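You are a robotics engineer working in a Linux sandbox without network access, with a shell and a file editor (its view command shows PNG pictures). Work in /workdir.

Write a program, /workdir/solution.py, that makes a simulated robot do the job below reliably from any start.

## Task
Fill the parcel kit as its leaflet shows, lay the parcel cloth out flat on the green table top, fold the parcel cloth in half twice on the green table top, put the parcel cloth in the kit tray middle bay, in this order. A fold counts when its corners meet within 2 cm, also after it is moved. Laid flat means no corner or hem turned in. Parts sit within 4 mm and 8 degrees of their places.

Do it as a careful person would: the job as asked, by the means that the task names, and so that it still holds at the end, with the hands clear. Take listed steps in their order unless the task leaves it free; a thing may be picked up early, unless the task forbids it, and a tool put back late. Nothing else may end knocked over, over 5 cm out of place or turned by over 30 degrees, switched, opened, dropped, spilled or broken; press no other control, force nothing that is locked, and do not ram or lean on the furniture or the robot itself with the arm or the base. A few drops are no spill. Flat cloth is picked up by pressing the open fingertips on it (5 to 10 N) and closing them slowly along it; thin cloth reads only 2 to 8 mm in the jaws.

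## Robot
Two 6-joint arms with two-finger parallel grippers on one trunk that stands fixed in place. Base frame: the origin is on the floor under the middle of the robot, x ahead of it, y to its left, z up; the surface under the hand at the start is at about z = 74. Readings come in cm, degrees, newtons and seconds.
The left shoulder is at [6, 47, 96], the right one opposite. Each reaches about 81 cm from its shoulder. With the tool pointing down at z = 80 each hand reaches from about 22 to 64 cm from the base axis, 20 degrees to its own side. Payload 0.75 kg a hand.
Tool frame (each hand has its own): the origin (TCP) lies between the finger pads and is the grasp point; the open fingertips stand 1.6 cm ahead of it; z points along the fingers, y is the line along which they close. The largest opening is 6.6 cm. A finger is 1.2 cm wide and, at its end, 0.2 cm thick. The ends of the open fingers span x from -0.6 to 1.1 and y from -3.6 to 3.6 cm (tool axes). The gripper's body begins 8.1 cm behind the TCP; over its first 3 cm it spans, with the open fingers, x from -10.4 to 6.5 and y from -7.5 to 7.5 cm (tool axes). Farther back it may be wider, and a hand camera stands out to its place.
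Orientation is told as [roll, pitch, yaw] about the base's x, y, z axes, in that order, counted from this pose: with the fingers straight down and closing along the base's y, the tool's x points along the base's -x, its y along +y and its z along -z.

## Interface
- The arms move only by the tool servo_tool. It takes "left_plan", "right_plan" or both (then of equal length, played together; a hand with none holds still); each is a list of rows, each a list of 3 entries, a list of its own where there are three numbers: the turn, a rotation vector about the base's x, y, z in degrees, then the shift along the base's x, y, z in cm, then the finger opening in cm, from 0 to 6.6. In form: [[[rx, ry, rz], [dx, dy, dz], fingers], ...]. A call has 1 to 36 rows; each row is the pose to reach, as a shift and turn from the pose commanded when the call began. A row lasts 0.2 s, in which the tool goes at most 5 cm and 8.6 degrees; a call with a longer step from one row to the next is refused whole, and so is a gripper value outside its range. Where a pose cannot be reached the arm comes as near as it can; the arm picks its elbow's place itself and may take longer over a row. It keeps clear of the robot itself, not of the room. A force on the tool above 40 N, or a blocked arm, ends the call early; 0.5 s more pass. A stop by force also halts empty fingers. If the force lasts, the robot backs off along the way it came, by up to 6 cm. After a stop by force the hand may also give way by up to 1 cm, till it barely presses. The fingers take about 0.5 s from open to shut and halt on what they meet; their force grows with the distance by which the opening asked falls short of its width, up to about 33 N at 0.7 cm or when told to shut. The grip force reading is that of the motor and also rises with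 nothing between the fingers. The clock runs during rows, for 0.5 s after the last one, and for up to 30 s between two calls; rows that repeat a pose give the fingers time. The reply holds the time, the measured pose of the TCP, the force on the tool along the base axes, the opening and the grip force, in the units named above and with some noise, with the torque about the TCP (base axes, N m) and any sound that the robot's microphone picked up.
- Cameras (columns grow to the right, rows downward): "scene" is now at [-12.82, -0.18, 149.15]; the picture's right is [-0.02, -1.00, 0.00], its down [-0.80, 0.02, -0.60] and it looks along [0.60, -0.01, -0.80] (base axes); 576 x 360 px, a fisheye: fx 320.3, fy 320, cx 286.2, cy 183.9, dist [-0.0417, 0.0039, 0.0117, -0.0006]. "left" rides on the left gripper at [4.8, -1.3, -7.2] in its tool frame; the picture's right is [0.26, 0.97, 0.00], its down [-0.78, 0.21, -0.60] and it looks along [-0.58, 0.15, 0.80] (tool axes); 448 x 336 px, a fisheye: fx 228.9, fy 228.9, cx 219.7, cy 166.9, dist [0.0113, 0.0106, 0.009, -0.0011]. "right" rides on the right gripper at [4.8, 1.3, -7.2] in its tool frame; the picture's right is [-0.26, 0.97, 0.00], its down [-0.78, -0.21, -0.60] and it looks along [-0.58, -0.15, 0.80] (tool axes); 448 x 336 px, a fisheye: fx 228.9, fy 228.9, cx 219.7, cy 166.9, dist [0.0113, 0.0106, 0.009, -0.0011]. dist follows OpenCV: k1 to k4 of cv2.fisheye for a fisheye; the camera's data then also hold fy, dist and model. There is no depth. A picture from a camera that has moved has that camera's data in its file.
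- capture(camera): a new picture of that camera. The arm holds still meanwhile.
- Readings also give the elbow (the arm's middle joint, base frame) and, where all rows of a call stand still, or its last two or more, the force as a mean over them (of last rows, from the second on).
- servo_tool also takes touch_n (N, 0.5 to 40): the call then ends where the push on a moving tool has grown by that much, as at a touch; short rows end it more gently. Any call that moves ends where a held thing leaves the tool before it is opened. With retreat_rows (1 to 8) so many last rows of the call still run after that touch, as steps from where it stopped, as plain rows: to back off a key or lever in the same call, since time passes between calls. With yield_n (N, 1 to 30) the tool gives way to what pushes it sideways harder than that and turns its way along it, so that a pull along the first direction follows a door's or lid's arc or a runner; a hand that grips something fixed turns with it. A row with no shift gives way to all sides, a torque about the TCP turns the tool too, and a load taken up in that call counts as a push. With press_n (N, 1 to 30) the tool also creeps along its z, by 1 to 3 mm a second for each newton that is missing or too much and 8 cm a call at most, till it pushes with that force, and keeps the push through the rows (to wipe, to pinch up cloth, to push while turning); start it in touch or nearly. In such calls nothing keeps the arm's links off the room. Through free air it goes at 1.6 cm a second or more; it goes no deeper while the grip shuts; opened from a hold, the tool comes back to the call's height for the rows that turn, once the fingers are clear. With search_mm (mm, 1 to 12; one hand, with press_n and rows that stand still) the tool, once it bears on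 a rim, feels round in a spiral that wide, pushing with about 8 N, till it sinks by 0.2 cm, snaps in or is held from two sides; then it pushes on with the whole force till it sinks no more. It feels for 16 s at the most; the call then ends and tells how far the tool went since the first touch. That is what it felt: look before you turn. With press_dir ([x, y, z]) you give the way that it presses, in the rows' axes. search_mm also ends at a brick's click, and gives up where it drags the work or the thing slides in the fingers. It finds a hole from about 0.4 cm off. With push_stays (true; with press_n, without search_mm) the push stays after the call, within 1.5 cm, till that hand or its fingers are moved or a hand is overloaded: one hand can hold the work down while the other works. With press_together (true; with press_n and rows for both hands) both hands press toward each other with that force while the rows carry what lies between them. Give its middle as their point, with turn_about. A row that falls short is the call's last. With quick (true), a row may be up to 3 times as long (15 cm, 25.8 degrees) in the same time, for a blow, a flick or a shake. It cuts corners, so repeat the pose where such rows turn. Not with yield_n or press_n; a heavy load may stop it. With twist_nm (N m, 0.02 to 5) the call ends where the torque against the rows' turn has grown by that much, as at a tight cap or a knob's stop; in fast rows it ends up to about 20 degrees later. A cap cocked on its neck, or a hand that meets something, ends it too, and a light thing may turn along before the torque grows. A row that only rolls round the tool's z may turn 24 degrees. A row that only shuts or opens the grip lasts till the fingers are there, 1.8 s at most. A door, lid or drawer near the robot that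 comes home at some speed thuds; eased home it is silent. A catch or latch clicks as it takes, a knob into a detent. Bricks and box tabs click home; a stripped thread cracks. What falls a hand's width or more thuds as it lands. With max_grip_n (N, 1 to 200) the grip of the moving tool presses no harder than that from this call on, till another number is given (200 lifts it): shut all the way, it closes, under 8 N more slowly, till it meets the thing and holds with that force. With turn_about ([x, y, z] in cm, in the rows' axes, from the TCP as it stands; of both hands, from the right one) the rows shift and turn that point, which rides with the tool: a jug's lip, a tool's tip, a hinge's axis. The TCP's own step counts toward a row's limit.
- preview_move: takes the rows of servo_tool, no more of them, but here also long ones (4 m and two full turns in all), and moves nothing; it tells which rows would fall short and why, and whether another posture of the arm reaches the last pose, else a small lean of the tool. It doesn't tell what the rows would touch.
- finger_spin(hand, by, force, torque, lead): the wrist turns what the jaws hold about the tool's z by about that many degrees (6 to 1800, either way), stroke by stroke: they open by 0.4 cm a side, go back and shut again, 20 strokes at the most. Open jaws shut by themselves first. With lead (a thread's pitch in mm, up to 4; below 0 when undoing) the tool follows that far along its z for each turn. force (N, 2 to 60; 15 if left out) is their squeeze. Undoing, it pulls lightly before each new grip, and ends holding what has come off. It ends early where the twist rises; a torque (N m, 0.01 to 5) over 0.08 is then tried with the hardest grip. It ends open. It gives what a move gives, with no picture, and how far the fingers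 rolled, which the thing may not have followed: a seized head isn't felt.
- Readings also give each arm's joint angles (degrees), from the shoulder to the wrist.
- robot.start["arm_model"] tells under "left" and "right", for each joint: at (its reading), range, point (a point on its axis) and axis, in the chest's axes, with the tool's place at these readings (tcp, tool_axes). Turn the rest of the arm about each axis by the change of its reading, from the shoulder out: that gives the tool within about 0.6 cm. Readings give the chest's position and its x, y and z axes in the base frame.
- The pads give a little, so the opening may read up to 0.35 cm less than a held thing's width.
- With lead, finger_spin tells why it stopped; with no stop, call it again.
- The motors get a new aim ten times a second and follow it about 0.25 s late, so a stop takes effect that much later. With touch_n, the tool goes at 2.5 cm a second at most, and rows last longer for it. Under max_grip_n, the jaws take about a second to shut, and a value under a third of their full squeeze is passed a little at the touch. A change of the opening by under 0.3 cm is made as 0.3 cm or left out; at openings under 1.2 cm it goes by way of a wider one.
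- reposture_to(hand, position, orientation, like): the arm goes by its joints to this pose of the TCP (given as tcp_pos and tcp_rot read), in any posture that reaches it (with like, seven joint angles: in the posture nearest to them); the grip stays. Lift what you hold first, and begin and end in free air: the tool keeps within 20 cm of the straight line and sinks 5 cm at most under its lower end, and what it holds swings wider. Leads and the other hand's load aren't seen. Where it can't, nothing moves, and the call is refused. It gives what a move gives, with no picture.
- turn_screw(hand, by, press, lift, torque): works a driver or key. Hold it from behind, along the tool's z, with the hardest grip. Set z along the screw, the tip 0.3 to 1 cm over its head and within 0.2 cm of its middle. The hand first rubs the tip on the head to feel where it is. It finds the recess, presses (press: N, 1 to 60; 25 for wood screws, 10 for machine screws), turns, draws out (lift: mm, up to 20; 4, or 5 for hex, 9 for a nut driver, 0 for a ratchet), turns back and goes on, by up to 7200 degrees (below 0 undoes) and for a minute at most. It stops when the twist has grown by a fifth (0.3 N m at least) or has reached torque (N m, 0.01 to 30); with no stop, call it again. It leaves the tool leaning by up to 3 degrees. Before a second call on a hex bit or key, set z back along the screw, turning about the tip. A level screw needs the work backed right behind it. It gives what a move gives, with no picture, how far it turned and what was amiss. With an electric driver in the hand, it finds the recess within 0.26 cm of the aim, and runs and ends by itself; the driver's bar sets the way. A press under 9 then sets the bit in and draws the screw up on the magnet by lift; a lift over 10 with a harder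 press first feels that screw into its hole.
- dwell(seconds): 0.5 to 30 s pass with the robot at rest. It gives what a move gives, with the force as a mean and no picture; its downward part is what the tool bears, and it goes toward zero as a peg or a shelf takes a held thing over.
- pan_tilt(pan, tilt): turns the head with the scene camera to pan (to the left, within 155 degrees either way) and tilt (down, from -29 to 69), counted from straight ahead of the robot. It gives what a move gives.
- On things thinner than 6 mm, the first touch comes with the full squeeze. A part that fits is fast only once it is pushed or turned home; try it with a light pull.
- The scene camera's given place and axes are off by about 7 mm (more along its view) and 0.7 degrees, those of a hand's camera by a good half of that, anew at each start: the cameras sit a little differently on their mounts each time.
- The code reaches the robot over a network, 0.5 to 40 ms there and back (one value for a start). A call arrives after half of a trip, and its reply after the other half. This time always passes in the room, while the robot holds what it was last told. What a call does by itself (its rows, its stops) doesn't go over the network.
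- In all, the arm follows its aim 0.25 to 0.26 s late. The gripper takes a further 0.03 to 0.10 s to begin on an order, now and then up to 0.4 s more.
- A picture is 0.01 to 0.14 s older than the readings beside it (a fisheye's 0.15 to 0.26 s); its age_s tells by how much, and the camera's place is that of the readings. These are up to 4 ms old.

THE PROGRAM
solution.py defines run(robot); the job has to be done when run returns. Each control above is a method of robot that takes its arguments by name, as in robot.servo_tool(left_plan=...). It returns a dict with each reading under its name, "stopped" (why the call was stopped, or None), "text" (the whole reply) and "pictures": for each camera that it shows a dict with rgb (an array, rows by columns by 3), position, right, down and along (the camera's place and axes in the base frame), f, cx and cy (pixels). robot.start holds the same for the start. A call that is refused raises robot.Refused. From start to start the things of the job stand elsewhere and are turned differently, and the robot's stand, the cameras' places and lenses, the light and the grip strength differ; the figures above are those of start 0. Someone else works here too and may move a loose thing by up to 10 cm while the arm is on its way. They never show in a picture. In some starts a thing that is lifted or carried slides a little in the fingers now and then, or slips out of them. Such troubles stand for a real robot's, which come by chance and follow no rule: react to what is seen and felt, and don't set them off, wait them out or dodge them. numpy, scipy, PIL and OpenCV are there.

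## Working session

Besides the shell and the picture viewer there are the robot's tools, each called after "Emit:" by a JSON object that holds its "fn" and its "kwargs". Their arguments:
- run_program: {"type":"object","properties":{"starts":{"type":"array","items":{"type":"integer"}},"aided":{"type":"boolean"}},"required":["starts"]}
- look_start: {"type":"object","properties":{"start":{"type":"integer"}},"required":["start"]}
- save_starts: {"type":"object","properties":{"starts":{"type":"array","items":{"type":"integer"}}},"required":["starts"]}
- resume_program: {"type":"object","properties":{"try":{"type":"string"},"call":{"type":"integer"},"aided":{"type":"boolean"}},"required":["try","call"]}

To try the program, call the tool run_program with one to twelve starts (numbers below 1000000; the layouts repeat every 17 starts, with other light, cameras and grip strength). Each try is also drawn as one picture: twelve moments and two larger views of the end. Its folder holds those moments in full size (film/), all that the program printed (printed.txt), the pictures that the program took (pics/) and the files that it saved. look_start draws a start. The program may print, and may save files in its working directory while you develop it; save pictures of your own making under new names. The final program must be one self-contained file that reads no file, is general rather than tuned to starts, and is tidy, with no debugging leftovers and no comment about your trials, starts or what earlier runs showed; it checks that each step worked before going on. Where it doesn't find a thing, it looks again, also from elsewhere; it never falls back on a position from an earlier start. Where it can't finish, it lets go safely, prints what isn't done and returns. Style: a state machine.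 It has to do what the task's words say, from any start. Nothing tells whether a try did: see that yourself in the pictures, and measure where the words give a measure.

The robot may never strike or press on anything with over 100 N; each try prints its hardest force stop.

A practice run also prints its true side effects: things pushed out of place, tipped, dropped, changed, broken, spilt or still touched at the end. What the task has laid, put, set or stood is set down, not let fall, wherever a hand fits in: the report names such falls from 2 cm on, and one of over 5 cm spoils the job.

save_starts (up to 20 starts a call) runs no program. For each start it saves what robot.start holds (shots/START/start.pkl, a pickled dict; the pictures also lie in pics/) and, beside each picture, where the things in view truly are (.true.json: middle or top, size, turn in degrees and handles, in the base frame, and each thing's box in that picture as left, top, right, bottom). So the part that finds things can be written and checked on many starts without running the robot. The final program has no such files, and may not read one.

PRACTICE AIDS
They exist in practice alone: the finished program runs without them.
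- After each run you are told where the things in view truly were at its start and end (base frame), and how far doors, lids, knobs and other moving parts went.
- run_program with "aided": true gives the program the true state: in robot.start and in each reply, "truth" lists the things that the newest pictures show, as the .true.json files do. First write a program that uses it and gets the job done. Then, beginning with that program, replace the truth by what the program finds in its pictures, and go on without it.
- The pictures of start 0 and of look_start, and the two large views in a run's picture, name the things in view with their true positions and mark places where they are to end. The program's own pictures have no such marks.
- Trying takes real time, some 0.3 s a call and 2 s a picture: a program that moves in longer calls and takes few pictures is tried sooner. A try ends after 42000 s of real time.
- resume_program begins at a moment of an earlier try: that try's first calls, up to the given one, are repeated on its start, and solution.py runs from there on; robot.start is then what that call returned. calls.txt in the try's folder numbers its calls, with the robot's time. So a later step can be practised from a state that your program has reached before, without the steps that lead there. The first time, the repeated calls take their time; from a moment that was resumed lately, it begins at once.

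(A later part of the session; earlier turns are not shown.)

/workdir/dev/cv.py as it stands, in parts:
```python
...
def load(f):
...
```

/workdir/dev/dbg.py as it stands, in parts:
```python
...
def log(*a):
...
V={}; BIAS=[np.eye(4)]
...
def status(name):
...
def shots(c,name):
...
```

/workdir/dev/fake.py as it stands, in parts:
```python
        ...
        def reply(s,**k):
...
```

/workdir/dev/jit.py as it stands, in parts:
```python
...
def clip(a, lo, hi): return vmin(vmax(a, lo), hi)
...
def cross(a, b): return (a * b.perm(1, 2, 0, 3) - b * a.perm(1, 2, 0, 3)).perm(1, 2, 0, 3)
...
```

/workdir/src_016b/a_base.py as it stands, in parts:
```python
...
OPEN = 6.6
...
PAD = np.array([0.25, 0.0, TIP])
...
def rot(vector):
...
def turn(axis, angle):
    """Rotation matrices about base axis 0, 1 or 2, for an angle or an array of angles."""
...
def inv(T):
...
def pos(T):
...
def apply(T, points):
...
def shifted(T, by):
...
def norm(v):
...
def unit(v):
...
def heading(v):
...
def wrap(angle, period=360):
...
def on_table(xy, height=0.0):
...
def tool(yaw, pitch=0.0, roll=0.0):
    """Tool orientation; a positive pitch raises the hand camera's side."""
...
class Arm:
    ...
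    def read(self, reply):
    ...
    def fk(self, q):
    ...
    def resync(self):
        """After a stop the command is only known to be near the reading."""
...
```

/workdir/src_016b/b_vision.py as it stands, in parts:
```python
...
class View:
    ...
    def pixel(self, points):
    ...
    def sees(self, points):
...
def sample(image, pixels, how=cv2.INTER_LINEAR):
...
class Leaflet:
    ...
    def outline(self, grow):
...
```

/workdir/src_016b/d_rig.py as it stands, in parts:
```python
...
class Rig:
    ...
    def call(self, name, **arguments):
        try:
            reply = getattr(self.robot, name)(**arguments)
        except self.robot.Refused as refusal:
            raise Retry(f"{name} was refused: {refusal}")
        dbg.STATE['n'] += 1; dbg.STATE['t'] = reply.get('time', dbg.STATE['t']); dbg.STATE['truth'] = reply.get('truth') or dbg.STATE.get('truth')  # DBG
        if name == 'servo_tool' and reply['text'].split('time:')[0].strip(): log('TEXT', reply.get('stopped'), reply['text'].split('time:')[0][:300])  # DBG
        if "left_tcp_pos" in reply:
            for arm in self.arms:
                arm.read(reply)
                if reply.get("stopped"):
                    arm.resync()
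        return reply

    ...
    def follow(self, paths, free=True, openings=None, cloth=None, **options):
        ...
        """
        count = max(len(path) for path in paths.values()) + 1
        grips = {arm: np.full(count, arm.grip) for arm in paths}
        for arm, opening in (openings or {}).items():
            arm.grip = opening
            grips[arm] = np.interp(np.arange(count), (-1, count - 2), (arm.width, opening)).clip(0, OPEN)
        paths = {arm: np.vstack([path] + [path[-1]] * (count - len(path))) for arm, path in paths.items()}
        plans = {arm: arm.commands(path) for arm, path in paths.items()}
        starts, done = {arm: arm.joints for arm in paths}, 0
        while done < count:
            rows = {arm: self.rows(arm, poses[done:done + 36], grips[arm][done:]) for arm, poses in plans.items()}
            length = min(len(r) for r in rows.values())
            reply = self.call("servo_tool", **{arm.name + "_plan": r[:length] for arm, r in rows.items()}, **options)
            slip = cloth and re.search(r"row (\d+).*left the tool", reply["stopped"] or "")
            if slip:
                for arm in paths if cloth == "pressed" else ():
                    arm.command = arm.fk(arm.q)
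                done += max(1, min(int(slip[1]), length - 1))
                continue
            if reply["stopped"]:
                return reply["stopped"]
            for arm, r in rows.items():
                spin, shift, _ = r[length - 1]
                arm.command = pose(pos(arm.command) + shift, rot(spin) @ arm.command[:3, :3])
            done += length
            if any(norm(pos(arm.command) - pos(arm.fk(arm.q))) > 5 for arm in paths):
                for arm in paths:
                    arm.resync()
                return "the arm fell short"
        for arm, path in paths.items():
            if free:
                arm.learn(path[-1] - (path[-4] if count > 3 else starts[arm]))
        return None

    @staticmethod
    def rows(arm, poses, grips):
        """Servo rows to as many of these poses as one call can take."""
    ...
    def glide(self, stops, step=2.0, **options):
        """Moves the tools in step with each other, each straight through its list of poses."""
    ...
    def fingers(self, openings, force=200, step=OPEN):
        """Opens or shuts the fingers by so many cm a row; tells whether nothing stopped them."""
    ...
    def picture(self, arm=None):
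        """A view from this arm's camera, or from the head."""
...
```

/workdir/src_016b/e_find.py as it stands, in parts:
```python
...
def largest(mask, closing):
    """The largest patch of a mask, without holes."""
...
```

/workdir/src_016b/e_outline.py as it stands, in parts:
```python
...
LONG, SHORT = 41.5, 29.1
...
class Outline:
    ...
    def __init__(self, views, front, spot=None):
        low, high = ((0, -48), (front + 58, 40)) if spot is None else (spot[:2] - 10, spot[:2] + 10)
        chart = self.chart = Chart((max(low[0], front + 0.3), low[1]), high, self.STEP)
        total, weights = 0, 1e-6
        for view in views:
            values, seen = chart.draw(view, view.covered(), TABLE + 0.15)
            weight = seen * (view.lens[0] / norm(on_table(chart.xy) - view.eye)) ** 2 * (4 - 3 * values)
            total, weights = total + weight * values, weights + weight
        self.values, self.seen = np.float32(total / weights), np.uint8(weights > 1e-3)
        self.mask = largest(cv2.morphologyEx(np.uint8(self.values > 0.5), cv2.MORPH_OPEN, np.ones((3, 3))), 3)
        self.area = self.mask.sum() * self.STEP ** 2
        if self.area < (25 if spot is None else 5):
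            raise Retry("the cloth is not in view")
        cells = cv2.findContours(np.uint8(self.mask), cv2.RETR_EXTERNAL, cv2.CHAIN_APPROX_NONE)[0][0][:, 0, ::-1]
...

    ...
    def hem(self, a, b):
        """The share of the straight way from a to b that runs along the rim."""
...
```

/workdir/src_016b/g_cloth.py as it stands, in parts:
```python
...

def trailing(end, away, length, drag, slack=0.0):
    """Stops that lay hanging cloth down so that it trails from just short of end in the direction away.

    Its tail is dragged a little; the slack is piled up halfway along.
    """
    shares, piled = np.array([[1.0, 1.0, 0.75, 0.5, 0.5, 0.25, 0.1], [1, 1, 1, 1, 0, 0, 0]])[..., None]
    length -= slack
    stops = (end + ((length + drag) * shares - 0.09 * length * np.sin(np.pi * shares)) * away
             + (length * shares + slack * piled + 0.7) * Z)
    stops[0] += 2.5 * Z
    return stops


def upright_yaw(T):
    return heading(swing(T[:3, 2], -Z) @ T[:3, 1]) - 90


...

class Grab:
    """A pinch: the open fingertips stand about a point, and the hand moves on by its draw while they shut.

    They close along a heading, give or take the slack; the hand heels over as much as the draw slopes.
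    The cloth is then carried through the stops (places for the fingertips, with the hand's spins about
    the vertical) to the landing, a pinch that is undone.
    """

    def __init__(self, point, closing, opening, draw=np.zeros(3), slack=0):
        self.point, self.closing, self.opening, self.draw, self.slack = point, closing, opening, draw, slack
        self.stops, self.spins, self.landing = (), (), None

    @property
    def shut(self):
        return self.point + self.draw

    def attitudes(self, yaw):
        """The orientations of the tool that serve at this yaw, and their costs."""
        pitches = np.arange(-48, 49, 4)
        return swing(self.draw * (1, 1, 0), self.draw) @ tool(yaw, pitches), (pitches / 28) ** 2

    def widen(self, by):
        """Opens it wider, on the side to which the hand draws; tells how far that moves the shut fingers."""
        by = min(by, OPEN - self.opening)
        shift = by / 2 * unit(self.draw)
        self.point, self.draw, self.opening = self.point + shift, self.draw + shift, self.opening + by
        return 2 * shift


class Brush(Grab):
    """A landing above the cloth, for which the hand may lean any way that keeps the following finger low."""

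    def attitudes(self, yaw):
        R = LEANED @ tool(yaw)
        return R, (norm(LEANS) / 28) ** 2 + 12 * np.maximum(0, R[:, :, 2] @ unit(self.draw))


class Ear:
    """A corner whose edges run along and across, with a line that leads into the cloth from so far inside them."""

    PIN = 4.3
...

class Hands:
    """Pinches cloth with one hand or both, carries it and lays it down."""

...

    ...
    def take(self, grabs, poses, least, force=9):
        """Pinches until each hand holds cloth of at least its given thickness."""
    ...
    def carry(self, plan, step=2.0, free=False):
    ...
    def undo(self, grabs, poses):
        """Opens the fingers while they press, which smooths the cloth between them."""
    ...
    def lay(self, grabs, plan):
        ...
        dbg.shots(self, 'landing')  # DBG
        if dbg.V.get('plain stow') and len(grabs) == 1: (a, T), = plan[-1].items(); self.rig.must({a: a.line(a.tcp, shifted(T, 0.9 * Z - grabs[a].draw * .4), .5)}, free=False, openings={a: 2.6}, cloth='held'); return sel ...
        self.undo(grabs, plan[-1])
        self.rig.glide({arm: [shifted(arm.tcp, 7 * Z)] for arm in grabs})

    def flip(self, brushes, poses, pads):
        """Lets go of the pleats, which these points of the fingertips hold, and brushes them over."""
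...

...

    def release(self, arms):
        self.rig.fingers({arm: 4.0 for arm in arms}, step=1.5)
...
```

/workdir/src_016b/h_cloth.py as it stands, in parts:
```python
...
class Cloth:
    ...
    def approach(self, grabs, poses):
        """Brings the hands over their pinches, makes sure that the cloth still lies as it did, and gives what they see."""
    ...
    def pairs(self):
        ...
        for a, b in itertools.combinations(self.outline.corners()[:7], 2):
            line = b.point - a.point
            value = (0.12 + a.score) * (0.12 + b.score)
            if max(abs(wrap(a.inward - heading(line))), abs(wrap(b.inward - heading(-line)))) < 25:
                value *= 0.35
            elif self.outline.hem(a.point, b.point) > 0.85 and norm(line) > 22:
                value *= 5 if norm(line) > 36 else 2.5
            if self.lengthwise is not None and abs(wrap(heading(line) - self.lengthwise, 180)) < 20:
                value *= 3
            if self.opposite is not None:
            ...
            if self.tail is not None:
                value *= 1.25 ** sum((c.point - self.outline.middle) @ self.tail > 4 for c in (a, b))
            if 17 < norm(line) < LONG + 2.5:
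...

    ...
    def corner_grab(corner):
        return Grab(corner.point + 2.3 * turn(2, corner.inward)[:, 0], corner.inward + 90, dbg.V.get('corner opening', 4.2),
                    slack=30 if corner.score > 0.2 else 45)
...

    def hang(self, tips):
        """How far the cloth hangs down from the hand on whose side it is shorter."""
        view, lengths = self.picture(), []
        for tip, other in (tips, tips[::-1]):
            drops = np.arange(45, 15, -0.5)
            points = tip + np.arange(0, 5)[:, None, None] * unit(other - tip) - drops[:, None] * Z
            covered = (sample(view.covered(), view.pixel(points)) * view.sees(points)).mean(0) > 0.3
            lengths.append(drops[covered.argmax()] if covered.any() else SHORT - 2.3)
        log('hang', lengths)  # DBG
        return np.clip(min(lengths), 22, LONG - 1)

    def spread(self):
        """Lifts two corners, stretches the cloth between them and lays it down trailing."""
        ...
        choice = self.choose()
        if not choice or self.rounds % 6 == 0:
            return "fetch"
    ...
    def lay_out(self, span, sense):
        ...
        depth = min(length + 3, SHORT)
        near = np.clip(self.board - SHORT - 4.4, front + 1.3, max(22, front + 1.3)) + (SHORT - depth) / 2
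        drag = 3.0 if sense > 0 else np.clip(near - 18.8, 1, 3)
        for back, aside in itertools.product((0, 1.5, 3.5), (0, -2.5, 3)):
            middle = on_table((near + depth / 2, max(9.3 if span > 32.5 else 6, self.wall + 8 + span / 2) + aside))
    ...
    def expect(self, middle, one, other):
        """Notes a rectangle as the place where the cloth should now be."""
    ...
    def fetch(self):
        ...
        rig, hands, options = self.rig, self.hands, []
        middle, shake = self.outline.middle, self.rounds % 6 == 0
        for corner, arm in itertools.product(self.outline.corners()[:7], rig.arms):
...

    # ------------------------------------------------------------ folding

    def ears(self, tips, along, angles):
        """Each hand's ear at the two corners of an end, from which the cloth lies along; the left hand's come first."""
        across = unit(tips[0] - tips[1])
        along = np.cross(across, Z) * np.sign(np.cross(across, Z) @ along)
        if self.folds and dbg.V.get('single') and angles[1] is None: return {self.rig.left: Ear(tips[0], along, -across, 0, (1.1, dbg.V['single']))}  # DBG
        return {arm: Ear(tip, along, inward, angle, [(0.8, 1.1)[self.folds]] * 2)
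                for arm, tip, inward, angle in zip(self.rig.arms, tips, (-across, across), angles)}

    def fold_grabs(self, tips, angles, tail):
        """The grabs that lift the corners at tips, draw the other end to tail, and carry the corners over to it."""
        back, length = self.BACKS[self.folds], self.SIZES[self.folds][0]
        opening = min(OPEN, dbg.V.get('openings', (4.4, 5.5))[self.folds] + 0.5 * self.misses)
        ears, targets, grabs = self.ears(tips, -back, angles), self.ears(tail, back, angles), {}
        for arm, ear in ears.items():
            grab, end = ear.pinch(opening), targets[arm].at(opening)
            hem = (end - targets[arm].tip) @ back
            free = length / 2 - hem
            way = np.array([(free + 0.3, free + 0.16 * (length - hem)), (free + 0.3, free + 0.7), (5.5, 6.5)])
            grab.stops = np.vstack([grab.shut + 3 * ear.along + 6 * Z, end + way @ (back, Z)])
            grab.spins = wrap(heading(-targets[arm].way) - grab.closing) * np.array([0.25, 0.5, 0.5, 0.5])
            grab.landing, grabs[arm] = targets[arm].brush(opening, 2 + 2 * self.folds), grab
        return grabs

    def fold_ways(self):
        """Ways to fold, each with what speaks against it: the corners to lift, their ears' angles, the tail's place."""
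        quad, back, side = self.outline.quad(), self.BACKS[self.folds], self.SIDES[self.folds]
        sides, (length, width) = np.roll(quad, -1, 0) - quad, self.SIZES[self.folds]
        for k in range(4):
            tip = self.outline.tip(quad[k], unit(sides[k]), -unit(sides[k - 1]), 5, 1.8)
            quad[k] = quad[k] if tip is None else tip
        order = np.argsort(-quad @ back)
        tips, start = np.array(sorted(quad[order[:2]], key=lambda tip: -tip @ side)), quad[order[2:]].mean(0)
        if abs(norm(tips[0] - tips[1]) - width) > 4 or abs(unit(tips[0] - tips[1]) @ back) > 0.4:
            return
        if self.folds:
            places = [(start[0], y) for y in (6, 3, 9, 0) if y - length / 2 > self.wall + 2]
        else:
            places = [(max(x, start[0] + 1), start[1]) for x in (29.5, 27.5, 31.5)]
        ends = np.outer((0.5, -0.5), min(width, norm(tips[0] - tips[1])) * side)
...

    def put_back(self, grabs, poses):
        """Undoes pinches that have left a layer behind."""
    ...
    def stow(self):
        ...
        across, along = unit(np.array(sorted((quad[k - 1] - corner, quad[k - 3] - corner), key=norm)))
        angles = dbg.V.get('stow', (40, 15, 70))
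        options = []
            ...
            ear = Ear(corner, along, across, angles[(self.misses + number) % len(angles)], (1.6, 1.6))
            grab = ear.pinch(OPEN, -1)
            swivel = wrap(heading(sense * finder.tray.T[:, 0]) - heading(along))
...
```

```bash
cd /workdir && cat > dev/q1.py <<'E'
from cv import *
fs=sorted(glob.glob('/workdir/runs/015*/keep/view*_taken-scene.pkl')+glob.glob('/workdir/runs/016*/keep/view*_pinched-right.pkl'))
rows=[]
for f in fs:
    v=load(f)
    if v.C is None: continue
    for a,T in zip('LR',v.d['tcps']):
        P=apply(inv(T),v.C)-PAD
        for k,p in enumerate(P):
            if norm(p)<6.5: rows.append((k,v.name,a,p.round(1).tolist(),round(apply(T,PAD)[2]-74,1)))
for r in sorted(rows):
    if '015' in r[1] or 1: print(r[0],r[1].replace('start','').replace('_taken-scene','T').replace('_pinched-right',''),r[2],*r[3],'h',r[4],end=' | ')
E
cd dev && python3 q1.py | cut -c1-7000
```

```text
0 5_42 0496T R 4.3 1.2 0.3 h 2.2 | 0 5_50 0503T R -1.6 2.5 2.5 h 2.5 | 0 6_51 0348 L 2.4 -0.2 -1.4 h 2.0 | 0 6_51 0464 L 0.9 0.0 -0.4 h 2.7 | 0 6_51 0615 R -1.1 0.1 1.8 h 2.1 | 0 6_51 0671 L 1.0 2.9 1.8 h 2.1 | 0 6_52 0363 L -0.5 -1.9 -0.7 h 2.0 | 0 6_52 0475 L 2.1 0.0 -1.1 h 2.4 | 0 6_52 0502 L 0.2 -0.0 0.0 h 2.2 | 0 6_53 0350 L 2.3 -1.1 -0.4 h 2.1 | 0 6_53 0358 L 2.3 -1.1 -0.3 h 2.5 | 0 6_54 0110 L -0.1 -1.1 1.2 h 1.3 | 0 6_55 0311 R 2.5 5.4 1.7 h 1.7 | 0 6_56 0375 L -0.6 -2.3 0.4 h 2.3 | 0 6_56 0492 L -0.7 0.0 -0.1 h 2.6 | 0 6_57 0337 L -0.5 -4.3 1.3 h 1.1 | 0 6_57 0433 L -5.1 -2.5 2.2 h 2.8 | 0 6_57 0470 L -5.8 -0.4 1.6 h 1.8 | 0 6_58 0392 L 2.9 -1.0 -0.6 h 2.2 | 0 6_58 0486 R 0.2 -2.6 1.3 h 2.0 | 0 6_59 0316 L 2.1 -0.3 -1.6 h 1.6 | 0 6_59 0325 L 2.1 -0.3 -1.6 h 2.0 | 0 6_59 0485 L 2.5 0.3 -0.9 h 2.0 | 0 6_60 0331 L 0.2 -1.5 -0.0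 h 2.4 | 0 6_60 0370 L -0.5 -1.3 1.0 h 3.0 | 0 6_60 0403 L 0.6 -0.1 -0.1 h 2.2 | 0 6_62 0347 L -1.8 -0.9 1.9 h 3.1 | 0 6_62 0407 L -1.8 -0.3 -1.1 h 2.1 | 0 6_62 0483 L 2.8 -0.1 -0.2 h 2.0 | 1 5_42 0453T L 3.9 -1.7 0.7 h 2.0 | 1 5_42 0496T R -1.4 2.7 1.3 h 2.2 | 1 5_50 0463T L 2.0 -2.1 1.5 h 2.3 | 1 5_50 0503T R 0.6 -2.0 1.9 h 2.5 | 1 6_51 0391 L -0.7 -0.6 1.7 h 2.1 | 1 6_51 0426 L 2.2 -0.2 0.4 h 2.3 | 1 6_51 0495 L 1.8 0.4 1.6 h 1.7 | 1 6_51 0504 L 2.6 -0.1 -0.6 h 2.7 | 1 6_51 0538 L 1.7 0.7 1.5 h 2.1 | 1 6_51 0615 R -1.1 -4.2 0.8 h 2.1 | 1 6_51 0671 L -2.4 -1.2 2.6 h 2.1 | 1 6_52 0443 L 2.0 0.8 -0.2 h 2.0 | 1 6_53 0399 L -1.3 2.9 2.0 h 2.9 | 1 6_53 0468 R 0.5 0.1 0.3 h 2.3 | 1 6_53 0508 R -1.6 2.0 0.5 h 3.5 | 1 6_54 0152 L 1.5 0.5 1.5 h 2.0 | 1 6_54 0187 L -0.1 -0.0 -2.5 h 1.9 | 1 6_54 0222 L 2.4 0.0 -1.4 h 2.0 | 1 6_54 0256 L 2.4 0.3 -1.8 h 1.8 | 1 6_55 0311 R -2.8 -5.1 1.6 h 1.7 | 1 6_55 0333 L 0.5 -2.8 1.6 h 1.7 | 1 6_55 0341 L 0.6 -2.7 1.8 h 1.9 | 1 6_55 0402 L -2.5 1.0 2.0 h 2.4 | 1 6_56 0592 L -5.3 2.5 2.5 h 1.8 | 1 6_57 0433 R 1.8 0.3 -1.0 h 3.3 | 1 6_57 0470 R 2.4 0.5 -1.9 h 2.4 | 1 6_58 0458 R -1.1 0.9 0.3 h 2.1 | 1 6_58 0517 R 2.2 1.0 0.2 h 2.8 | 1 6_58 0565 R -0.7 2.3 1.8 h 1.9 | 1 6_59 0374 L 3.0 1.1 1.8 h 1.9 | 1 6_59 0382 L 2.4 -0.2 -0.8 h 2.0 | 1 6_59 0416 L 1.7 0.0 -1.1 h 2.0 | 1 6_59 0450 L 2.1 -0.1 -1.4 h 2.1 | 1 6_62 0372 L 2.2 1.4 1.7 h 1.8 | 1 6_62 0443 L -0.2 0.7 2.6 h 2.8 | 1 6_62 0451 L 0.5 -0.5 1.8 h 2.0 | 2 5_34 0434T R 2.4 -0.7 -2.5 h 2.3 | 2 5_37 0426T R 3.2 -0.6 -1.5 h 2.1 | 2 5_42 0416T R 3.3 -0.5 -2.0 h 1.7 | 2 5_42 0453T L 2.4 -0.4 -1.5 h 2.0 | 2 5_42 0496T R 2.9 0.7 -2.1 h 2.2 | 2 5_50 0426T R 2.6 0.4 -2.9 h 1.9 | 2 5_50 0463T L 2.2 -0.7 0.2 h 2.3 | 2 5_50 0503T R -3.5 -0.8 0.6 h 2.5 | 2 6_51 0391 R 2.8 0.4 -0.9 h 1.6 | 2 6_51 0426 R 2.6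 0.4 -0.7 h 1.9 | 2 6_51 0495 R 2.2 0.2 -1.6 h 1.5 | 2 6_51 0504 R 2.2 0.2 -1.6 h 1.9 | 2 6_51 0538 R 0.3 -0.1 0.3 h 2.2 | 2 6_51 0644 R 0.6 5.7 2.3 h 3.0 | 2 6_51 0671 R 6.0 -1.9 1.1 h 2.0 | 2 6_52 0443 R 2.4 0.5 -1.5 h 2.2 | 2 6_53 0399 R 2.2 -0.2 -0.6 h 3.2 | 2 6_53 0430 R 3.3 -0.4 -2.6 h 2.2 | 2 6_53 0531 R -2.1 1.2 1.5 h 1.9 | 2 6_54 0152 R 2.3 -0.3 -1.8 h 1.7 | 2 6_54 0187 R 2.5 0.2 -1.8 h 2.2 | 2 6_54 0222 R 2.9 0.3 -1.9 h 2.0 | 2 6_54 0256 R 2.8 0.6 -0.8 h 2.1 | 2 6_54 0288 R 2.8 0.4 -1.8 h 1.9 | 2 6_55 0402 R 0.5 0.1 0.5 h 3.7 | 2 6_55 0440 R 0.8 0.0 0.1 h 1.7 | 2 6_55 0474 R -0.8 0.1 0.3 h 2.0 | 2 6_56 0421 R 1.5 0.0 0.0 h 2.0 | 2 6_56 0457 R 1.1 0.1 0.0 h 2.2 | 2 6_56 0569 R 0.8 2.4 1.2 h 1.9 | 2 6_56 0592 L -3.2 3.1 0.6 h 1.8 | 2 6_57 0371 R 1.0 0.1 0.3 h 1.8 | 2 6_57 0407 R -2.1 -0.1 0.4 h 2.9 | 2 6_58 0427 R 2.4 -0.3 -1.5 h 1.7 | 2 6_58 0458 L 0.9 0.2 0.5 h 2.1 | 2 6_58 0517 L -1.0 -1.0 1.2 h 2.6 | 2 6_59 0374 R 1.3 -0.2 -1.7 h 1.6 | 2 6_59 0382 R 1.3 -0.1 -1.6 h 2.1 | 2 6_59 0416 R 1.6 -0.0 -1.7 h 1.8 | 2 6_59 0450 R 2.4 -0.1 -1.2 h 2.0 | 2 6_59 0517 R 2.1 -0.1 -1.5 h 2.1 | 2 6_60 0331 R -0.8 -0.9 0.1 h 1.8 | 2 6_60 0441 R 2.0 -0.6 -1.9 h 1.8 | 2 6_60 0449 R 2.1 -0.6 -1.9 h 2.2 | 2 6_60 0457 R 2.1 -0.6 -2.0 h 2.4 | 2 6_60 0465 R 2.1 -0.6 -1.9 h 2.6 | 2 6_60 0495 R 3.9 0.1 -3.1 h 1.4 | 2 6_62 0347 R -2.0 0.2 -0.3 h 3.5 | 2 6_62 0407 R -2.7 1.1 -0.2 h 1.9 | 2 6_62 0443 R -0.8 0.0 0.5 h 3.1 | 2 6_62 0451 R -0.8 0.0 0.5 h 3.3 | 3 5_34 0434T L 2.2 0.1 2.7 h 2.4 | 3 5_37 0426T L -2.1 -0.9 -0.4 h 2.5 | 3 5_42 0416T L 1.1 0.6 2.5 h 2.2 | 3 5_42 0496T R 2.0 0.4 1.3 h 2.2 | 3 5_50 0426T L 2.2 -1.3 1.6 h 2.3 | 3 5_50 0503T R 1.3 0.6 1.4 h 2.5 | 3 6_51 0348 R 2.2 -0.4 -1.0 h 2.0 | 3 6_51 0464 R -0.3 -0.2 0.3 h 3.0 | 3 6_52 0363 R 2.4 0.0 -2.2 h 2.0 | 3 6_52 0408 R -2.3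 0.3 1.2 h 2.2 | 3 6_52 0475 R -0.2 0.0 0.1 h 2.8 | 3 6_52 0502 R -1.7 0.4 1.5 h 2.3 | 3 6_52 0531 R -1.2 0.6 1.7 h 1.9 | 3 6_53 0350 R 4.4 -0.1 1.3 h 1.7 | 3 6_53 0358 R 3.0 -0.8 -2.0 h 1.6 | 3 6_53 0430 L -0.0 -0.1 0.2 h 2.3 | 3 6_54 0110 R 1.8 0.3 -1.5 h 1.8 | 3 6_55 0333 R 3.5 -0.1 1.9 h 2.0 | 3 6_55 0341 R 1.5 0.3 -2.7 h 2.2 | 3 6_55 0440 L 0.7 -0.0 0.8 h 2.3 | 3 6_56 0375 R 1.3 -0.1 -2.2 h 2.0 | 3 6_56 0492 R -0.6 0.2 0.9 h 2.4 | 3 6_56 0528 R 0.8 0.1 -0.2 h 3.0 | 3 6_56 0536 R 0.4 0.2 -0.9 h 2.4 | 3 6_57 0337 R 2.1 -0.3 1.3 h 1.7 | 3 6_57 0371 L 0.3 -0.3 1.1 h 1.8 | 3 6_57 0407 L -0.6 -0.2 0.3 h 2.7 | 3 6_58 0392 R 2.2 -0.1 -1.7 h 1.7 | 3 6_58 0427 L -0.5 0.0 -0.2 h 2.7 | 3 6_58 0486 L 1.4 0.2 -1.3 h 1.9 | 3 6_58 0565 L -3.3 0.2 1.6 h 1.8 | 3 6_59 0316 R 2.6 -0.1 1.5 h 1.6 | 3 6_59 0325 R 2.0 0.7 -2.1 h 1.7 | 3 6_59 0485 R -0.7 0.0 0.5 h 2.5 | 3 6_60 0370 R 1.7 0.3 -1.4 h 3.2 | 3 6_60 0403 R -1.6 0.2 -1.0 h 2.1 | 3 6_60 0441 L -0.8 -0.1 -0.1 h 2.1 | 3 6_60 0449 L -0.5 -1.8 1.8 h 2.1 | 3 6_60 0457 L -0.6 -1.9 1.9 h 2.2 | 3 6_60 0465 L -0.6 -2.0 1.7 h 2.0 | 3 6_60 0495 L -1.3 -0.4 -1.0 h 2.2 | 3 6_62 0372 R -1.5 -2.5 2.2 h 2.2 | 3 6_62 0407 R 4.6 3.0 1.2 h 1.9 | 3 6_62 0483 R 0.8 0.1 0.1 h 2.2 | 3 6_62 0509 R 1.2 0.2 0.8 h 2.0 | 
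```

```bash
cd /workdir && for r in 016_start54 016_start56 015_start50; do echo $r; grep " did " runs/$r/log.txt | grep -v "take\|seat\|pass\|set down" | awk '{gsub(/[\[\]]/,""); printf "%s:t%s,m%s  ", $4,$2,$NF}' | cut -c1-700; echo; grep "REAL MIN" runs/$r/log.txt; done; sed -n '/^def run/,$p' dev/e2.py | cut -c1-200 | head -30; grep -h "did\|REAL" runs/010_start0/log.txt | head; nproc; uptime
```

```text
016_start54
wake:t9,m0.45  calibrate:t69,m4.71  survey:t69,m4.89  recover:t186,m13.06  recover:t186,m13.14  recover:t186,m13.21  recover:t186,m13.26  recover:t186,m13.33  recover:t186,m13.39  recover:t186,m13.47  give:t195,m13.81  finish:t197,m13.87  inspect:t202,m14.25  spread:t260,m26.30  inspect:t271,m26.91  spread:t321,m39.98  inspect:t329,m40.40  spread:t372,m48.70  inspect:t381,m49.14  spread:t427,m65.27  inspect:t436,m66.02  spread:t485,m80.84  inspect:t494,m81.34  spread:t494,m81.37  fetch:t531,m88.31  inspect:t548,m89.27  spread:t548,m89.28  give:t552,m89.48  finish:t558,m89.73  

[308 558] REAL MIN 89.73 cpu 56.33
016_start56
wake:t9,m0.46  calibrate:t70,m4.86  survey:t70,m4.95  recover:t258,m18.63  inspect:t682,m45.35  spread:t746,m54.29  inspect:t757,m54.85  spread:t811,m69.87  inspect:t819,m70.36  spread:t875,m79.50  inspect:t883,m80.01  spread:t934,m87.57  inspect:t942,m88.09  spread:t1014,m97.22  inspect:t1023,m97.73  spread:t1023,m97.76  fetch:t1059,m101.95  inspect:t1071,m102.46  spread:t1125,m110.63  give:t1130,m110.80  finish:t1137,m111.01  

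[615 1137] REAL MIN 111.01 cpu 68.99
015_start50
wake:t8,m0.38  calibrate:t67,m3.49  survey:t67,m3.68  recover:t397,m29.68  inspect:t632,m41.37  spread:t710,m52.84  inspect:t720,m53.36  spread:t778,m59.96  inspect:t781,m60.13  fold:t833,m67.22  inspect:t836,m67.40  fold:t891,m75.45  inspect:t893,m75.59  stow:t942,m86.21  check:t948,m86.52  finish:t952,m86.70  

[522 952] REAL MIN 86.70 cpu 47.79
def run(robot):
    again=dbg.resumed(robot,globals())
    if again:
        q=json.load(open('/workdir/dev/queue.json')); V.update(q.pop(0)); json.dump(q,open('/workdir/dev/queue.json','w')); log('V',V)
        if V.get('stop'): Job.STATES[V['stop']]=lambda job:'done'
        return again[0].run(again[1])
    log('V',V); job=Job(robot); job.wake()
    old=[l for l in open(f'/workdir/runs/009_start{SEED}/log.txt') if 'STATE take' in l] if os.path.exists(f'/workdir/runs/009_start{SEED}') else []
    if old:
        n,t=dbg.STATE['n'],dbg.STATE['t']; saved,_=dbg.restore(f'/workdir/runs/009_start{SEED}/keep/ck%04d.pkl'%int(old[0].split()[5]),robot,globals()); dbg.STATE.update(n=n,t=t)
        for a,b in zip(saved.rig.arms,job.rig.arms): a.q,a.command,a.leads,a.width=b.q,b.command,b.leads,b.width; a.distrust()
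        job=saved
    else: job.calibrate(); job.survey()
    job.PATIENCE=99; job.run('clear')
2
 03:20:48 up 17:43,  0 users,  load average: 0.04, 0.34, 0.90
```

```bash
cd /workdir && grep -h "TEXT" runs/016_start*/log.txt runs/015_start*/log.txt | sed 's/^\[[0-9 ]*\] //; s/[0-9.]\+/N/g' | cut -c1-230 | sort | uniq -c | sort -rn | head -12; grep -h -B3 "fell short" runs/016_start*/log.txt | cut -c1-260 | head -16; d=$(grep -l "fell short" runs/016_start*/log.txt | head -1); n=$(grep "fell short" $d | head -1 | sed 's/^\[\([0-9]*\) .*/\1/'); echo $d $n; grep -n "^ *$n\b" $(dirname $d)/calls.txt | cut -c1-400; cat dev/fake.py | wc -l; sed -n 1,40p dev/t22.py | cut -c1-220
```

```text
[644 1224] widths (0.24 0.22) ([29.02 16.73 78.22] [28.85  0.22 78.58])
[648 1231] hang (26.80 17.50)
[648 1231] lay 17.38 1.00 21.25 22.00 1.50 0 (P(25.81 14.66 75.64|x 150.3|z -0.061 0.035 -0.998) P(25.53 -2.69 75.93|x -0.5|z -0.469 0.004 -0.883))
[649 1233] RETRY a move was stopped: the arm fell short
--
[508 933] widths (0.40 0.33) ([46.34 20.24 78.25] [47.31 -3.84 79.05])
[512 940] hang (33.00 38.50)
[512 940] lay 24.12 -1.00 19.20 33.00 0 0 (P(45.25 18.02 75.64|x 44.6|z 0.050 0.049 -0.998) P(45.40 -6.12 75.67|x -30.5|z 0.120 -0.071 -0.990))
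[513 942] RETRY a move was stopped: the arm fell short
--
[405 796] lifted 0 ((left 4.20 0.24) (right 4.20 0.24))
[407 796] TRUE pinched ((50.15 17.19 74.10) (47.77 -3.52 74.10) (20.47 -4.28 77.20) (23.42 21.43 76.50)) open 0.68 top 78.60 d01 20.9 d32 25.9 d03 27.2 d12 27.5 max 36.8
[407 796] widths (0.24 0.24) ([23.97 20.96 78.31] [22.68 -3.29 78.53])
[410 802] RETRY a move was stopped: the arm fell short
--
[347 646] widths (0.21 0.23) ([39.9   0.08 78.69] [60.09 -7.3  79.02])
runs/016_start51/log.txt 649
649:649 1233.4 s servo_tool
52
# the cloth states on the kinematic stand-in with a drawn cloth
import sys,time,os; sys.path.insert(0,'/workdir/dev')
import fake,dbg,lib; from lib import *
G=vars(lib); dbg.ECHO[0]=False; dbg.QUIET[0]=True; L=[]
lib.log=lambda *a: L.append(a)
dbg.V.update(eval(os.environ.get('V','{}')))
if dbg.V.get('single'): Cloth.BACKS=(X,Y)
def tilts(Ts): return [round(float(np.degrees(np.arccos(-T[2,2])))) for T in Ts or []]
def rect(m,a,b): return np.array([m+s*a/2+t*b/2 for s,t in ((1,1),(1,-1),(-1,-1),(-1,1))])
def step(job,st):
    t0,r0=time.process_time(),job.rig.robot.t
    try: n=job.STATES[st](job)
    except Retry as e: n='RETRY '+str(e)
    return '%s>%s %.0fcpu %.0fs'%(st,n,time.process_time()-t0,job.rig.robot.t-r0)
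for s in eval(sys.argv[1]):
    job=fake.make(G,s); R=job.rig.robot; c=job.cloth; print('==',s,'front',job.finder.front,'board %.1f wall %.1f'%(c.board,c.wall),flush=True)
    c.hands.stretch=lambda p:[37,25,41.5][s%3] if 'spans' in sys.argv else 36.8
    c.left_behind=lambda *a: False
    near=np.clip(c.board-SHORT-4.4,job.finder.front+1.3,max(22,job.finder.front+1.3))
    if 'heap' in sys.argv:
        t=next(t for t in R.truth if t['name']=='parcel cloth'); P=np.array(t['corners']+t['own_corners'])[:,:2]; R.poly=cv2.convexHull(np.float32(P))[:,0]
        step(job,'inspect'); print(step(job,'spread'),[(dbg.fmt(a[1:7]),tilts(a[7])) for a in L if a[0]=='lay']); L.clear()
    if 'again' in sys.argv:
        R.poly=rect(on_table((near+SHORT/2,9.3)),X*SHORT,Y*LONG); c.expect(R.poly.mean(0),X*SHORT,Y*LONG); c.tail=X; c.lengthwise=90
        step(job,'inspect'); print(step(job,'spread'),[(dbg.fmt(a[1:7]),tilts(a[7])) for a in L if a[0]=='lay']); L.clear()
    if 'fold' in sys.argv:
        Rz=turn(2,float(s%5-2)*1.5)
        R.poly=rect(on_table((near+SHORT/2,float(os.environ.get('YC',9.3)))),Rz@X*SHORT,Rz@Y*LONG); c.expect(R.poly.mean(0),X*SHORT,Y*LONG)
        cl=c.near_tail
        def close(tail,*a):
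            l,w=c.SIZES[c.folds]; B=c.BACKS[c.folds]; R.poly=rect(tail.mean(0)+(l/4+.8)*B,l/2*B,w*np.cross(Z,B)); return cl(tail,*a)
        c.near_tail=close
        for k in (1,2):
            step(job,'inspect'); r=step(job,'fold')
            print(' ',r,[(a[1],a[2].round(1).tolist(),[round(float(T[0,3])) for T in a[3][0]]) for a in L if a[0]=='fold plan'],[round(float(a[4]),1) for a in L if a[0]=='fold way'][:8],'tilts',[tilts(p) for a in L if a[
            if c.folds!=k: break
        else:
            step(job,'inspect'); print(' ',step(job,'stow'),[round(float(a[3]),1) for a in L if a[0]=='stow way'],[tilts(a[4]) for a in L if a[0]=='stow'],step(job,'check')[:12]); L.clear()
```

```bash
cd /workdir && python3 - <<'E'
import re
def sub(f,a,b,n=1):
    s=open(f).read(); assert s.count(a)>=1,(f,a); open(f,'w').write(s.replace(a,b) if n==0 else s.replace(a,b,n))
def cut(f,a,b,new=''):
    s=open(f).read(); i=s.index(a); j=s.index(b,i); open(f,'w').write(s[:i]+new+s[j:])
d='src/d_rig.py'
sub(d,"""        if name == 'servo_tool' and reply['text'].split('time:')[0].strip(): log('TEXT', reply.get('stopped'), reply['text'].split('time:')[0][:300])  # DBG
""","""        if name == 'servo_tool' and (extra := [l for l in reply['text'].splitlines() if l.strip() and not re.match(r'(time|left_|right_|chest|head|truth)', l)]): log('TEXT', ' | '.join(extra)[:400])  # DBG
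""")
sub(d,"""        starts, done = {arm: arm.joints for arm in paths}, 0
""","""        starts, done, shortfalls = {arm: arm.joints for arm in paths}, 0, 0
""")
cut(d,"            done += length\n","        for arm, path in paths.items():\n            if free","""            if any(norm(pos(arm.command) - pos(arm.fk(arm.q))) > 5 for arm in paths):
                for arm in paths:
                    arm.resync()
                shortfalls += 1
                log('short', done, length, count, [arm.tcp for arm in paths])  # DBG
                if not cloth or shortfalls > 8:
                    return "the arm fell short"
                gaps = sum(norm(pos(poses[done:done + length]) - pos(arm.command)) for arm, poses in plans.items())
                length = min(gaps.argmin() + 2, count - done - 1)
            done += length
""")
e='src/e_outline.py'
sub(e,"""        self.mask = largest(""","""        if low[0] < front + 0.3 and len(self.values) > 8:
            self.values[:7] = np.minimum(self.values[:7], cv2.dilate(self.values[7:8], np.ones((1, 9))))
        self.mask = largest(""")
g='src/g_cloth.py'
cut(g,"def trailing","def upright_yaw",'''def trailing(end, away, length, drag, slack=0.0):
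    """Stops that lay hanging cloth down so that it trails from just short of end in the direction away.

    Its tail meets the table on a slant and is dragged a little; the slack is piled up halfway along.
    """
    shares, piled = np.array([[1.0, 1.0, 0.75, 0.5, 0.5, 0.25, 0.1], [1, 1, 1, 1, 0, 0, 0]])[..., None]
    length -= slack
    stops = (end + ((length + drag - 3) * shares - 0.09 * length * np.sin(np.pi * shares)) * away
             + (length * shares + slack * piled + 0.7) * Z)
    stops[0] += 3 * away + 3.5 * Z
    return stops


''')
cut(g,"class Grab:","class Hands:",'''class Grab:
    """A pinch: the open fingertips stand about a point, and the hand moves on by its draw while they shut.

    They close along a heading, give or take the slack; the heel raises the finger on the heading's side.
    The cloth is then carried through the stops (places for the fingertips, with the hand's spins about
    the vertical) to the landing, a pinch that is undone.
    """

    def __init__(self, point, closing, opening, draw=np.zeros(3), slack=0, heel=0.0):
        self.point, self.closing, self.opening, self.draw, self.slack = point, closing, opening, draw, slack
        self.heel = rot(heel * turn(2, closing - 90)[:, 0])
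        self.stops, self.spins, self.landing = (), (), None

    @property
    def shut(self):
        return self.point + self.draw

    def attitudes(self, yaw):
        """The orientations of the tool that serve at this yaw, and their costs."""
        pitches = np.arange(-48, 49, 4)
        return self.heel @ tool(yaw, pitches), (pitches / 28) ** 2

    def widen(self, by):
        """Opens it wider, on the side to which the hand draws; tells how far that moves the shut fingers."""
        by = min(by, OPEN - self.opening)
        shift = by / 2 * unit(self.draw)
        self.point, self.draw, self.opening = self.point + shift, self.draw + shift, self.opening + by
        return 2 * shift


class Ear:
    """A corner whose edges run along and across, with a line that leads into the cloth from so far inside them."""

    def __init__(self, tip, along, across, angle, margins):
        self.tip, self.along, self.across = tip, along, across
        self.start = tip + np.dot(margins, (along, across))
        self.way = turn(2, angle)[:2, 0] @ (along, across)

    def at(self, depth):
        return self.start + depth * self.way

    def pinch(self, opening, heel=0.0):
        """Gathers the ear towards the inner finger, which stands still."""
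        return Grab(self.at(opening / 2), heading(self.way), opening, opening / 2 * self.way, heel=heel)


''')
cut(g,"        if dbg.V.get('plain stow')","        self.undo(grabs, plan[-1])")
cut(g,"    def flip(","    def release(",'''    def loosen(self, moves, opening):
        """Opens the fingers a little where they stand, and draws the hands out of the cloth by these moves."""
        self.rig.fingers(dict.fromkeys(moves, opening), step=0.9)
        dbg.shots(self, 'opened')  # DBG
        self.rig.glide({arm: [shifted(arm.tcp, move), shifted(arm.tcp, move + 7 * Z)] for arm, move in moves.items()},
                       1.4, free=False, cloth="held")

''')
h='src/h_cloth.py'
cut(h,"            line = b.point - a.point\n","            if self.lengthwise is not None","""            line = b.point - a.point
            value = (0.12 + a.score) * (0.12 + b.score)
            for corner, way in ((a, line), (b, -line)):
                sure, off = min(1, corner.score / 0.4), abs(wrap(corner.inward - heading(way)))
                value *= 1 - sure + sure * (0.15 + 1.5 * np.exp(-((off - 50) / 22) ** 2))
            if self.outline.hem(a.point, b.point) > 0.85 and norm(line) > 22:
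                value *= 4 if norm(line) > 36 else 2.5
""")
sub(h,"value *= 1.25 ** sum(","value *= 1.5 ** sum(")
sub(h,"dbg.V.get('corner opening', 4.2)","4.4")
cut(h,"    def hang(","    def spread(",'''    def hang(self, tips):
        """How far the cloth hangs down between the hands."""
        view, drops = self.picture(), np.arange(45, 15, -0.5)
        points = np.linspace(*tips, 15)[:, None] - drops[:, None] * Z
        covered = (sample(view.covered(), view.pixel(points)) * view.sees(points)).mean(0) > 0.25
        log('hang', drops[covered.argmax()], covered.any())  # DBG
        return np.clip(drops[covered.argmax()] - 1 if covered.any() else SHORT - 3, 24, LONG - 3)

''')
sub(h,"if not choice or self.rounds % 6 == 0:","if not choice or self.rounds % 8 == 0:")
sub(h,"self.outline.middle, self.rounds % 6 == 0","self.outline.middle, self.rounds % 8 == 0")
cut(h,"        near = np.clip(self.board - SHORT - 4.4","        for back, aside",'''        least = front + (1.3 if front < 20 else 2.5)
        near = np.clip(self.board - SHORT - 4.4, least, max(23, least)) + (SHORT - depth) / 2
        drag = np.clip(self.board + 2 - near - depth if sense > 0 else near - 17.8, 2.5, 5)
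''')
cut(h,"    # ------------------------------------------------------------ folding","    def put_back(",'''    # ------------------------------------------------------------ folding

    def crease_grabs(self, ends, tips, away):
        """The grabs that lift the cloth by the crease between its ends, and trail its hems to the place for their tips."""
        across, layers = unit(ends[0] - ends[1]), self.folds + 1
        opening, inset = ((5.5, 2.8), (6.4, 1.3))[self.folds]
        hang = (self.SIZES[self.folds][0] - opening) / 2
        side = np.cross(Z, away) * np.sign(np.cross(Z, away) @ across)
        swivel, half = wrap(heading(side) - heading(across)), norm(ends[0] - ends[1]) / 2 - inset
        way = trailing(tips - (hang + 0.5) * away, away, hang, 5) + 0.3 * layers * Z
        middle = ends.mean(0) + dbg.V.get('bias', (0.33, 0.95))[self.folds] * turn(2, -swivel) @ away
        grabs = {}
        for arm, sense in zip(self.rig.arms, (1, -1)):
            grab = grabs[arm] = Grab(middle + sense * half * across, heading(across) + 90, opening)
            last = tips - (hang + 0.5) * away + 0.7 * layers * Z
            grab.stops = np.vstack([grab.point + (hang + 5) * Z, np.vstack([way, last]) + sense * half * side])
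            grab.spins = swivel * np.r_[0, np.ones(len(way) + 1)]
        return grabs

    def crease_ways(self):
        """Ways to fold by the crease, the best first: its ends, the place for the hems' tips, and the way they point."""
        quad = self.outline.quad()
        middles = (quad + np.roll(quad, -1, 0)) / 2
        ends = min((middles[::2], middles[1::2]), key=lambda ends: abs(norm(ends[0] - ends[1]) - self.SIZES[self.folds][1]))
        ends = ends[np.argsort(-ends @ self.SIDES[self.folds])]
        for x, y in itertools.product((0, 1.5, -1.5), (0, -2.5)):
            yield ends, on_table((max(26, self.finder.front + 5.5) + x, dbg.V.get('strip', 12) + y)), -X

    def fold(self):
        """Pinches the cloth at both ends of the crease, lifts it so that it hangs double, and lays it down trailing."""
        hands = self.hands
        for ends, tips, away in self.crease_ways():
            grabs = self.crease_grabs(ends, tips, away)
            cost, plan = hands.plan(grabs)
            log('fold way', ends[:, :2].round(1).tolist(), tips[:2], cost)  # DBG
            if plan:
                break
        else:
            print("the hands do not reach the crease")
            self.folds = 0
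            return "spread"
        self.approach(grabs, plan[0])
        dbg.status('before fold')  # DBG
        hands.take(grabs, plan[0], dict.fromkeys(grabs, (0.12, 0.29)[self.folds]), 9 + self.folds)
        self.finder.cloth.T = None
        hands.carry(plan[1:3], 2.0)
        self.rig.call("dwell", seconds=0.5)
        dbg.shots(self, 'hanging')  # DBG
        hands.carry(plan[3:], 1.5)
        dbg.shots(self, 'landing')  # DBG
        hands.loosen(dict.fromkeys(grabs, 2.5 * (Z - away)), 3.0)
        length, width = self.SIZES[self.folds]
        self.expect(tips - length / 4 * away, length / 2 * away, width * np.cross(Z, away))
        self.folds, self.misses = self.folds + 1, 0
        return "inspect"

''')
sub(h,"angles = dbg.V.get('stow', (40, 15, 70))","angles = (40, 15, 70)")
sub(h,"ear.pinch(OPEN, -1)","ear.pinch(OPEN, 6)")
E
grep -n "class Chart" -A22 src/b_vision.py | head -40; cat dev/fake.py | cut -c1-200 | sed -n 1,52p; sed -n '/^def shots/,/^def crease/p;/^def tc/p;/^def resumed/,/^def [a-z]/p;/^def mark/,/^def [a-z]/p' dev/dbg.py | cut -c1-250
```

```text
125:class Chart:
126-    """A grid over a level patch, rows along x and columns along y."""
127-
128-    def __init__(self, low, high, step):
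129-        self.low, self.step = np.array(low[:2], float), step
130-        axes = [np.arange(a, b, step) for a, b in zip(low[:2], high[:2])]
131-        self.xy = mesh(*axes).reshape(len(axes[0]), len(axes[1]), 2)
132-
133-    def draw(self, view, image, z):
134-        """The image as it lies at height z, and where the view sees it."""
135-        points = on_table(self.xy, z - TABLE)
136-        return sample(image, view.pixel(points)), view.sees(points)
137-
138-    def place(self, cells):
139-        return self.low + self.step * np.asarray(cells, float)
140-
141-    def cell(self, xy):
142-        return (np.asarray(xy)[..., :2] - self.low) / self.step
143-
144-
145-# ---------------------------------------------------------------- shapes
146-
147-def box_distance(points, half):
# kinematic stand-in for the robot, to catch coding errors
import sys,pickle,json; sys.path.insert(0,'/workdir/dev')
import dbg; dbg.ECHO[0]=True
import numpy as np
def make(G,s,filled=True):
    import t11
    for k in ('Rig','Finder','Kit','View','LEAFLET','Heap','Chart'): setattr(t11,k,G[k])
    rig,f,kit=t11.build(s); start=rig.robot.start
    truth=json.load(open(f'/workdir/shots/{s}/pics/000_scene.true.json'))['things']
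    from scipy.spatial.transform import Rotation as Ro
    class Fake:
        class Refused(Exception): pass
        def __init__(s): s.start=start; s.T={a.name:a.park.copy() for a in rig.arms}; s.w={a.name:6.6 for a in rig.arms}; s.t=0
        def reply(s,**k):
            r=dict(time=s.t,stopped=None,text='',truth=truth,**k)
            for n,T in s.T.items():
                r[n+'_tcp_pos']=T[:3,3].tolist(); r[n+'_tcp_rot']=Ro.from_matrix(T[:3,:3]@G['DOWN']).as_euler('xyz',True).tolist(); r[n+'_gripper_width']=max(s.w[n],.45); r[n+'_contact_force']=[0,0,0]
            return r
        def servo_tool(s,left_plan=None,right_plan=None,**o):
            for n,p in (('left',left_plan),('right',right_plan)):
                if p:
                    assert len(p)<=36
                    a=np.array([[0]*6]+[r[0]+r[1] for r in p]); d=np.diff(a,axis=0); assert G['norm'](d[:,3:]).max()<5.01 and G['norm'](d[:,:3]).max()<8.7
                    s.T[n]=G['pose'](s.T[n][:3,3]+p[-1][1],G['rot'](p[-1][0])@s.T[n][:3,:3]); s.w[n]=p[-1][2]
            s.t+=.5+.2*len(left_plan or right_plan); return s.reply()
        def capture(s,camera):
            p=dict(start['pictures'][camera])
            if getattr(s,'poly',None) is not None:
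                import cv2
                h,w=p['rgb'].shape[:2]; a=getattr(rig,camera,None); F=a.tcp@a.mount if a else G['camera_pose'](p)
                uv=np.stack(np.meshgrid(np.arange(w),np.arange(h)),-1).reshape(-1,1,2).astype(np.float64)
                d=cv2.fisheye.undistortPoints(uv,np.array([[p['f'],0,p['cx']],[0,p['fy'],p['cy']],[0,0,1]]),np.array(p['dist'],float))[:,0]
                d=np.c_[d,np.ones(len(d))]@F[:3,:3].T; P=F[:3,3]+d*((74.15-F[2,3])/np.minimum(d[:,2],-1e-3))[:,None]
                m=np.zeros((2000,2000),np.uint8); cv2.fillPoly(m,[np.int32((np.array(s.poly)[:,:2]+(0,100))*10)],1)
                c=np.clip(np.int32((P[:,:2]+(0,100))*10),0,1999); ins=m[c[:,1],c[:,0]].reshape(h,w,1)
                p['rgb']=np.uint8(np.where(ins,(215,205,180),(85,125,95)))
                if a:
                    v=G['View'](p,F); [v.hide(G['apply'](a.tcp,x)) for x in G['finger_points'](a.width,(1.6,-5,-7))]; p['rgb'][v.hidden>0]=(40,40,36)
            return s.reply(pictures={camera:p})
        def pan_tilt(s,**k): return s.reply()
        def dwell(s,**k): return s.reply()
    rig.robot=Fake()
    for a in rig.arms: a.command=a.park.copy(); a.trail[:]=0; a.learn=lambda m:None
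    job=G['Job'].__new__(G['Job']); job.__init__(rig.robot); job.rig,job.finder,job.kit=rig,f,kit; job.cloth=G['Cloth'](rig,f); f.front=max(17.9,f.tray.T[0,3]-17); f.overview=lambda: None; f.follow=la
    for a in rig.arms+[None]: rig.picture(a)
    while kit.slot and filled:
        sl=kit.slot; t=next(t for t in rig.things if t.shape is not None and getattr(t.shape,'name','')==sl.shape.name and not t.placed); t.T,t.placed,sl.thing=sl.T,True,t
    return job
if __name__=='__main__':
    G={'__name__':'x'}; exec(compile(open('/workdir/solution.py').read(),'/workdir/solution.py','exec'),G)
    for s in eval(sys.argv[1]):
        job=make(G,s); print('==',s,job.STATES[sys.argv[2] if len(sys.argv)>2 else 'finish'](job))
def resumed(robot,G):
    """(job,state) if this run is a resume; dev/resume.json maps 'time' of the moment to a checkpoint"""
    import glob,json
    if robot.start.get('time',0)<1: return None
    best=None
    for d in open('/workdir/dev/resume.txt').read().split():
        for l in open(f'/workdir/runs/{d}/log.txt'):
            if ' CHECKPOINT ' in l:
                w=l.split();k=w.index('CHECKPOINT');miss=abs(float(w[k+2])-robot.start['left_tcp_pos'][0])+abs(float(w[k+3])-robot.start['right_tcp_pos'][1])+abs(float(w[k+4])-robot.start['time'])/20
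                if best is None or miss<=best[0]: best=(miss,f'/workdir/runs/{d}/keep/ck%04d.pkl'%int(w[k+1]))
    job,state=restore(best[1],robot,G);log('resumed',best)
    return job,state
def mark(job,state,G):
def mark(job,state,G):
    log('STATE',state,'CHECKPOINT',STATE['n'],job.rig.left.fk(job.rig.left.q)[0,3],job.rig.right.fk(job.rig.right.q)[1,3],float(STATE['t']))
    checkpoint(job,state,G)
# ---- cloth
V={}; BIAS=[np.eye(4)]
def tc():
def tc():
def shots(c,name):
    if not V.get('shots'): return
    for a in [a for a in c.rig.arms if a.tcp[0,3]>18 and abs(a.tcp[1,3])<56][:2]+[None]*(name!='pinched'): view(c,c.rig.picture(a),name)
    status(name); log('widths',[a.width for a in c.rig.arms],[a.tcp[:3,3] for a in c.rig.arms])
def crease(c,across):
```

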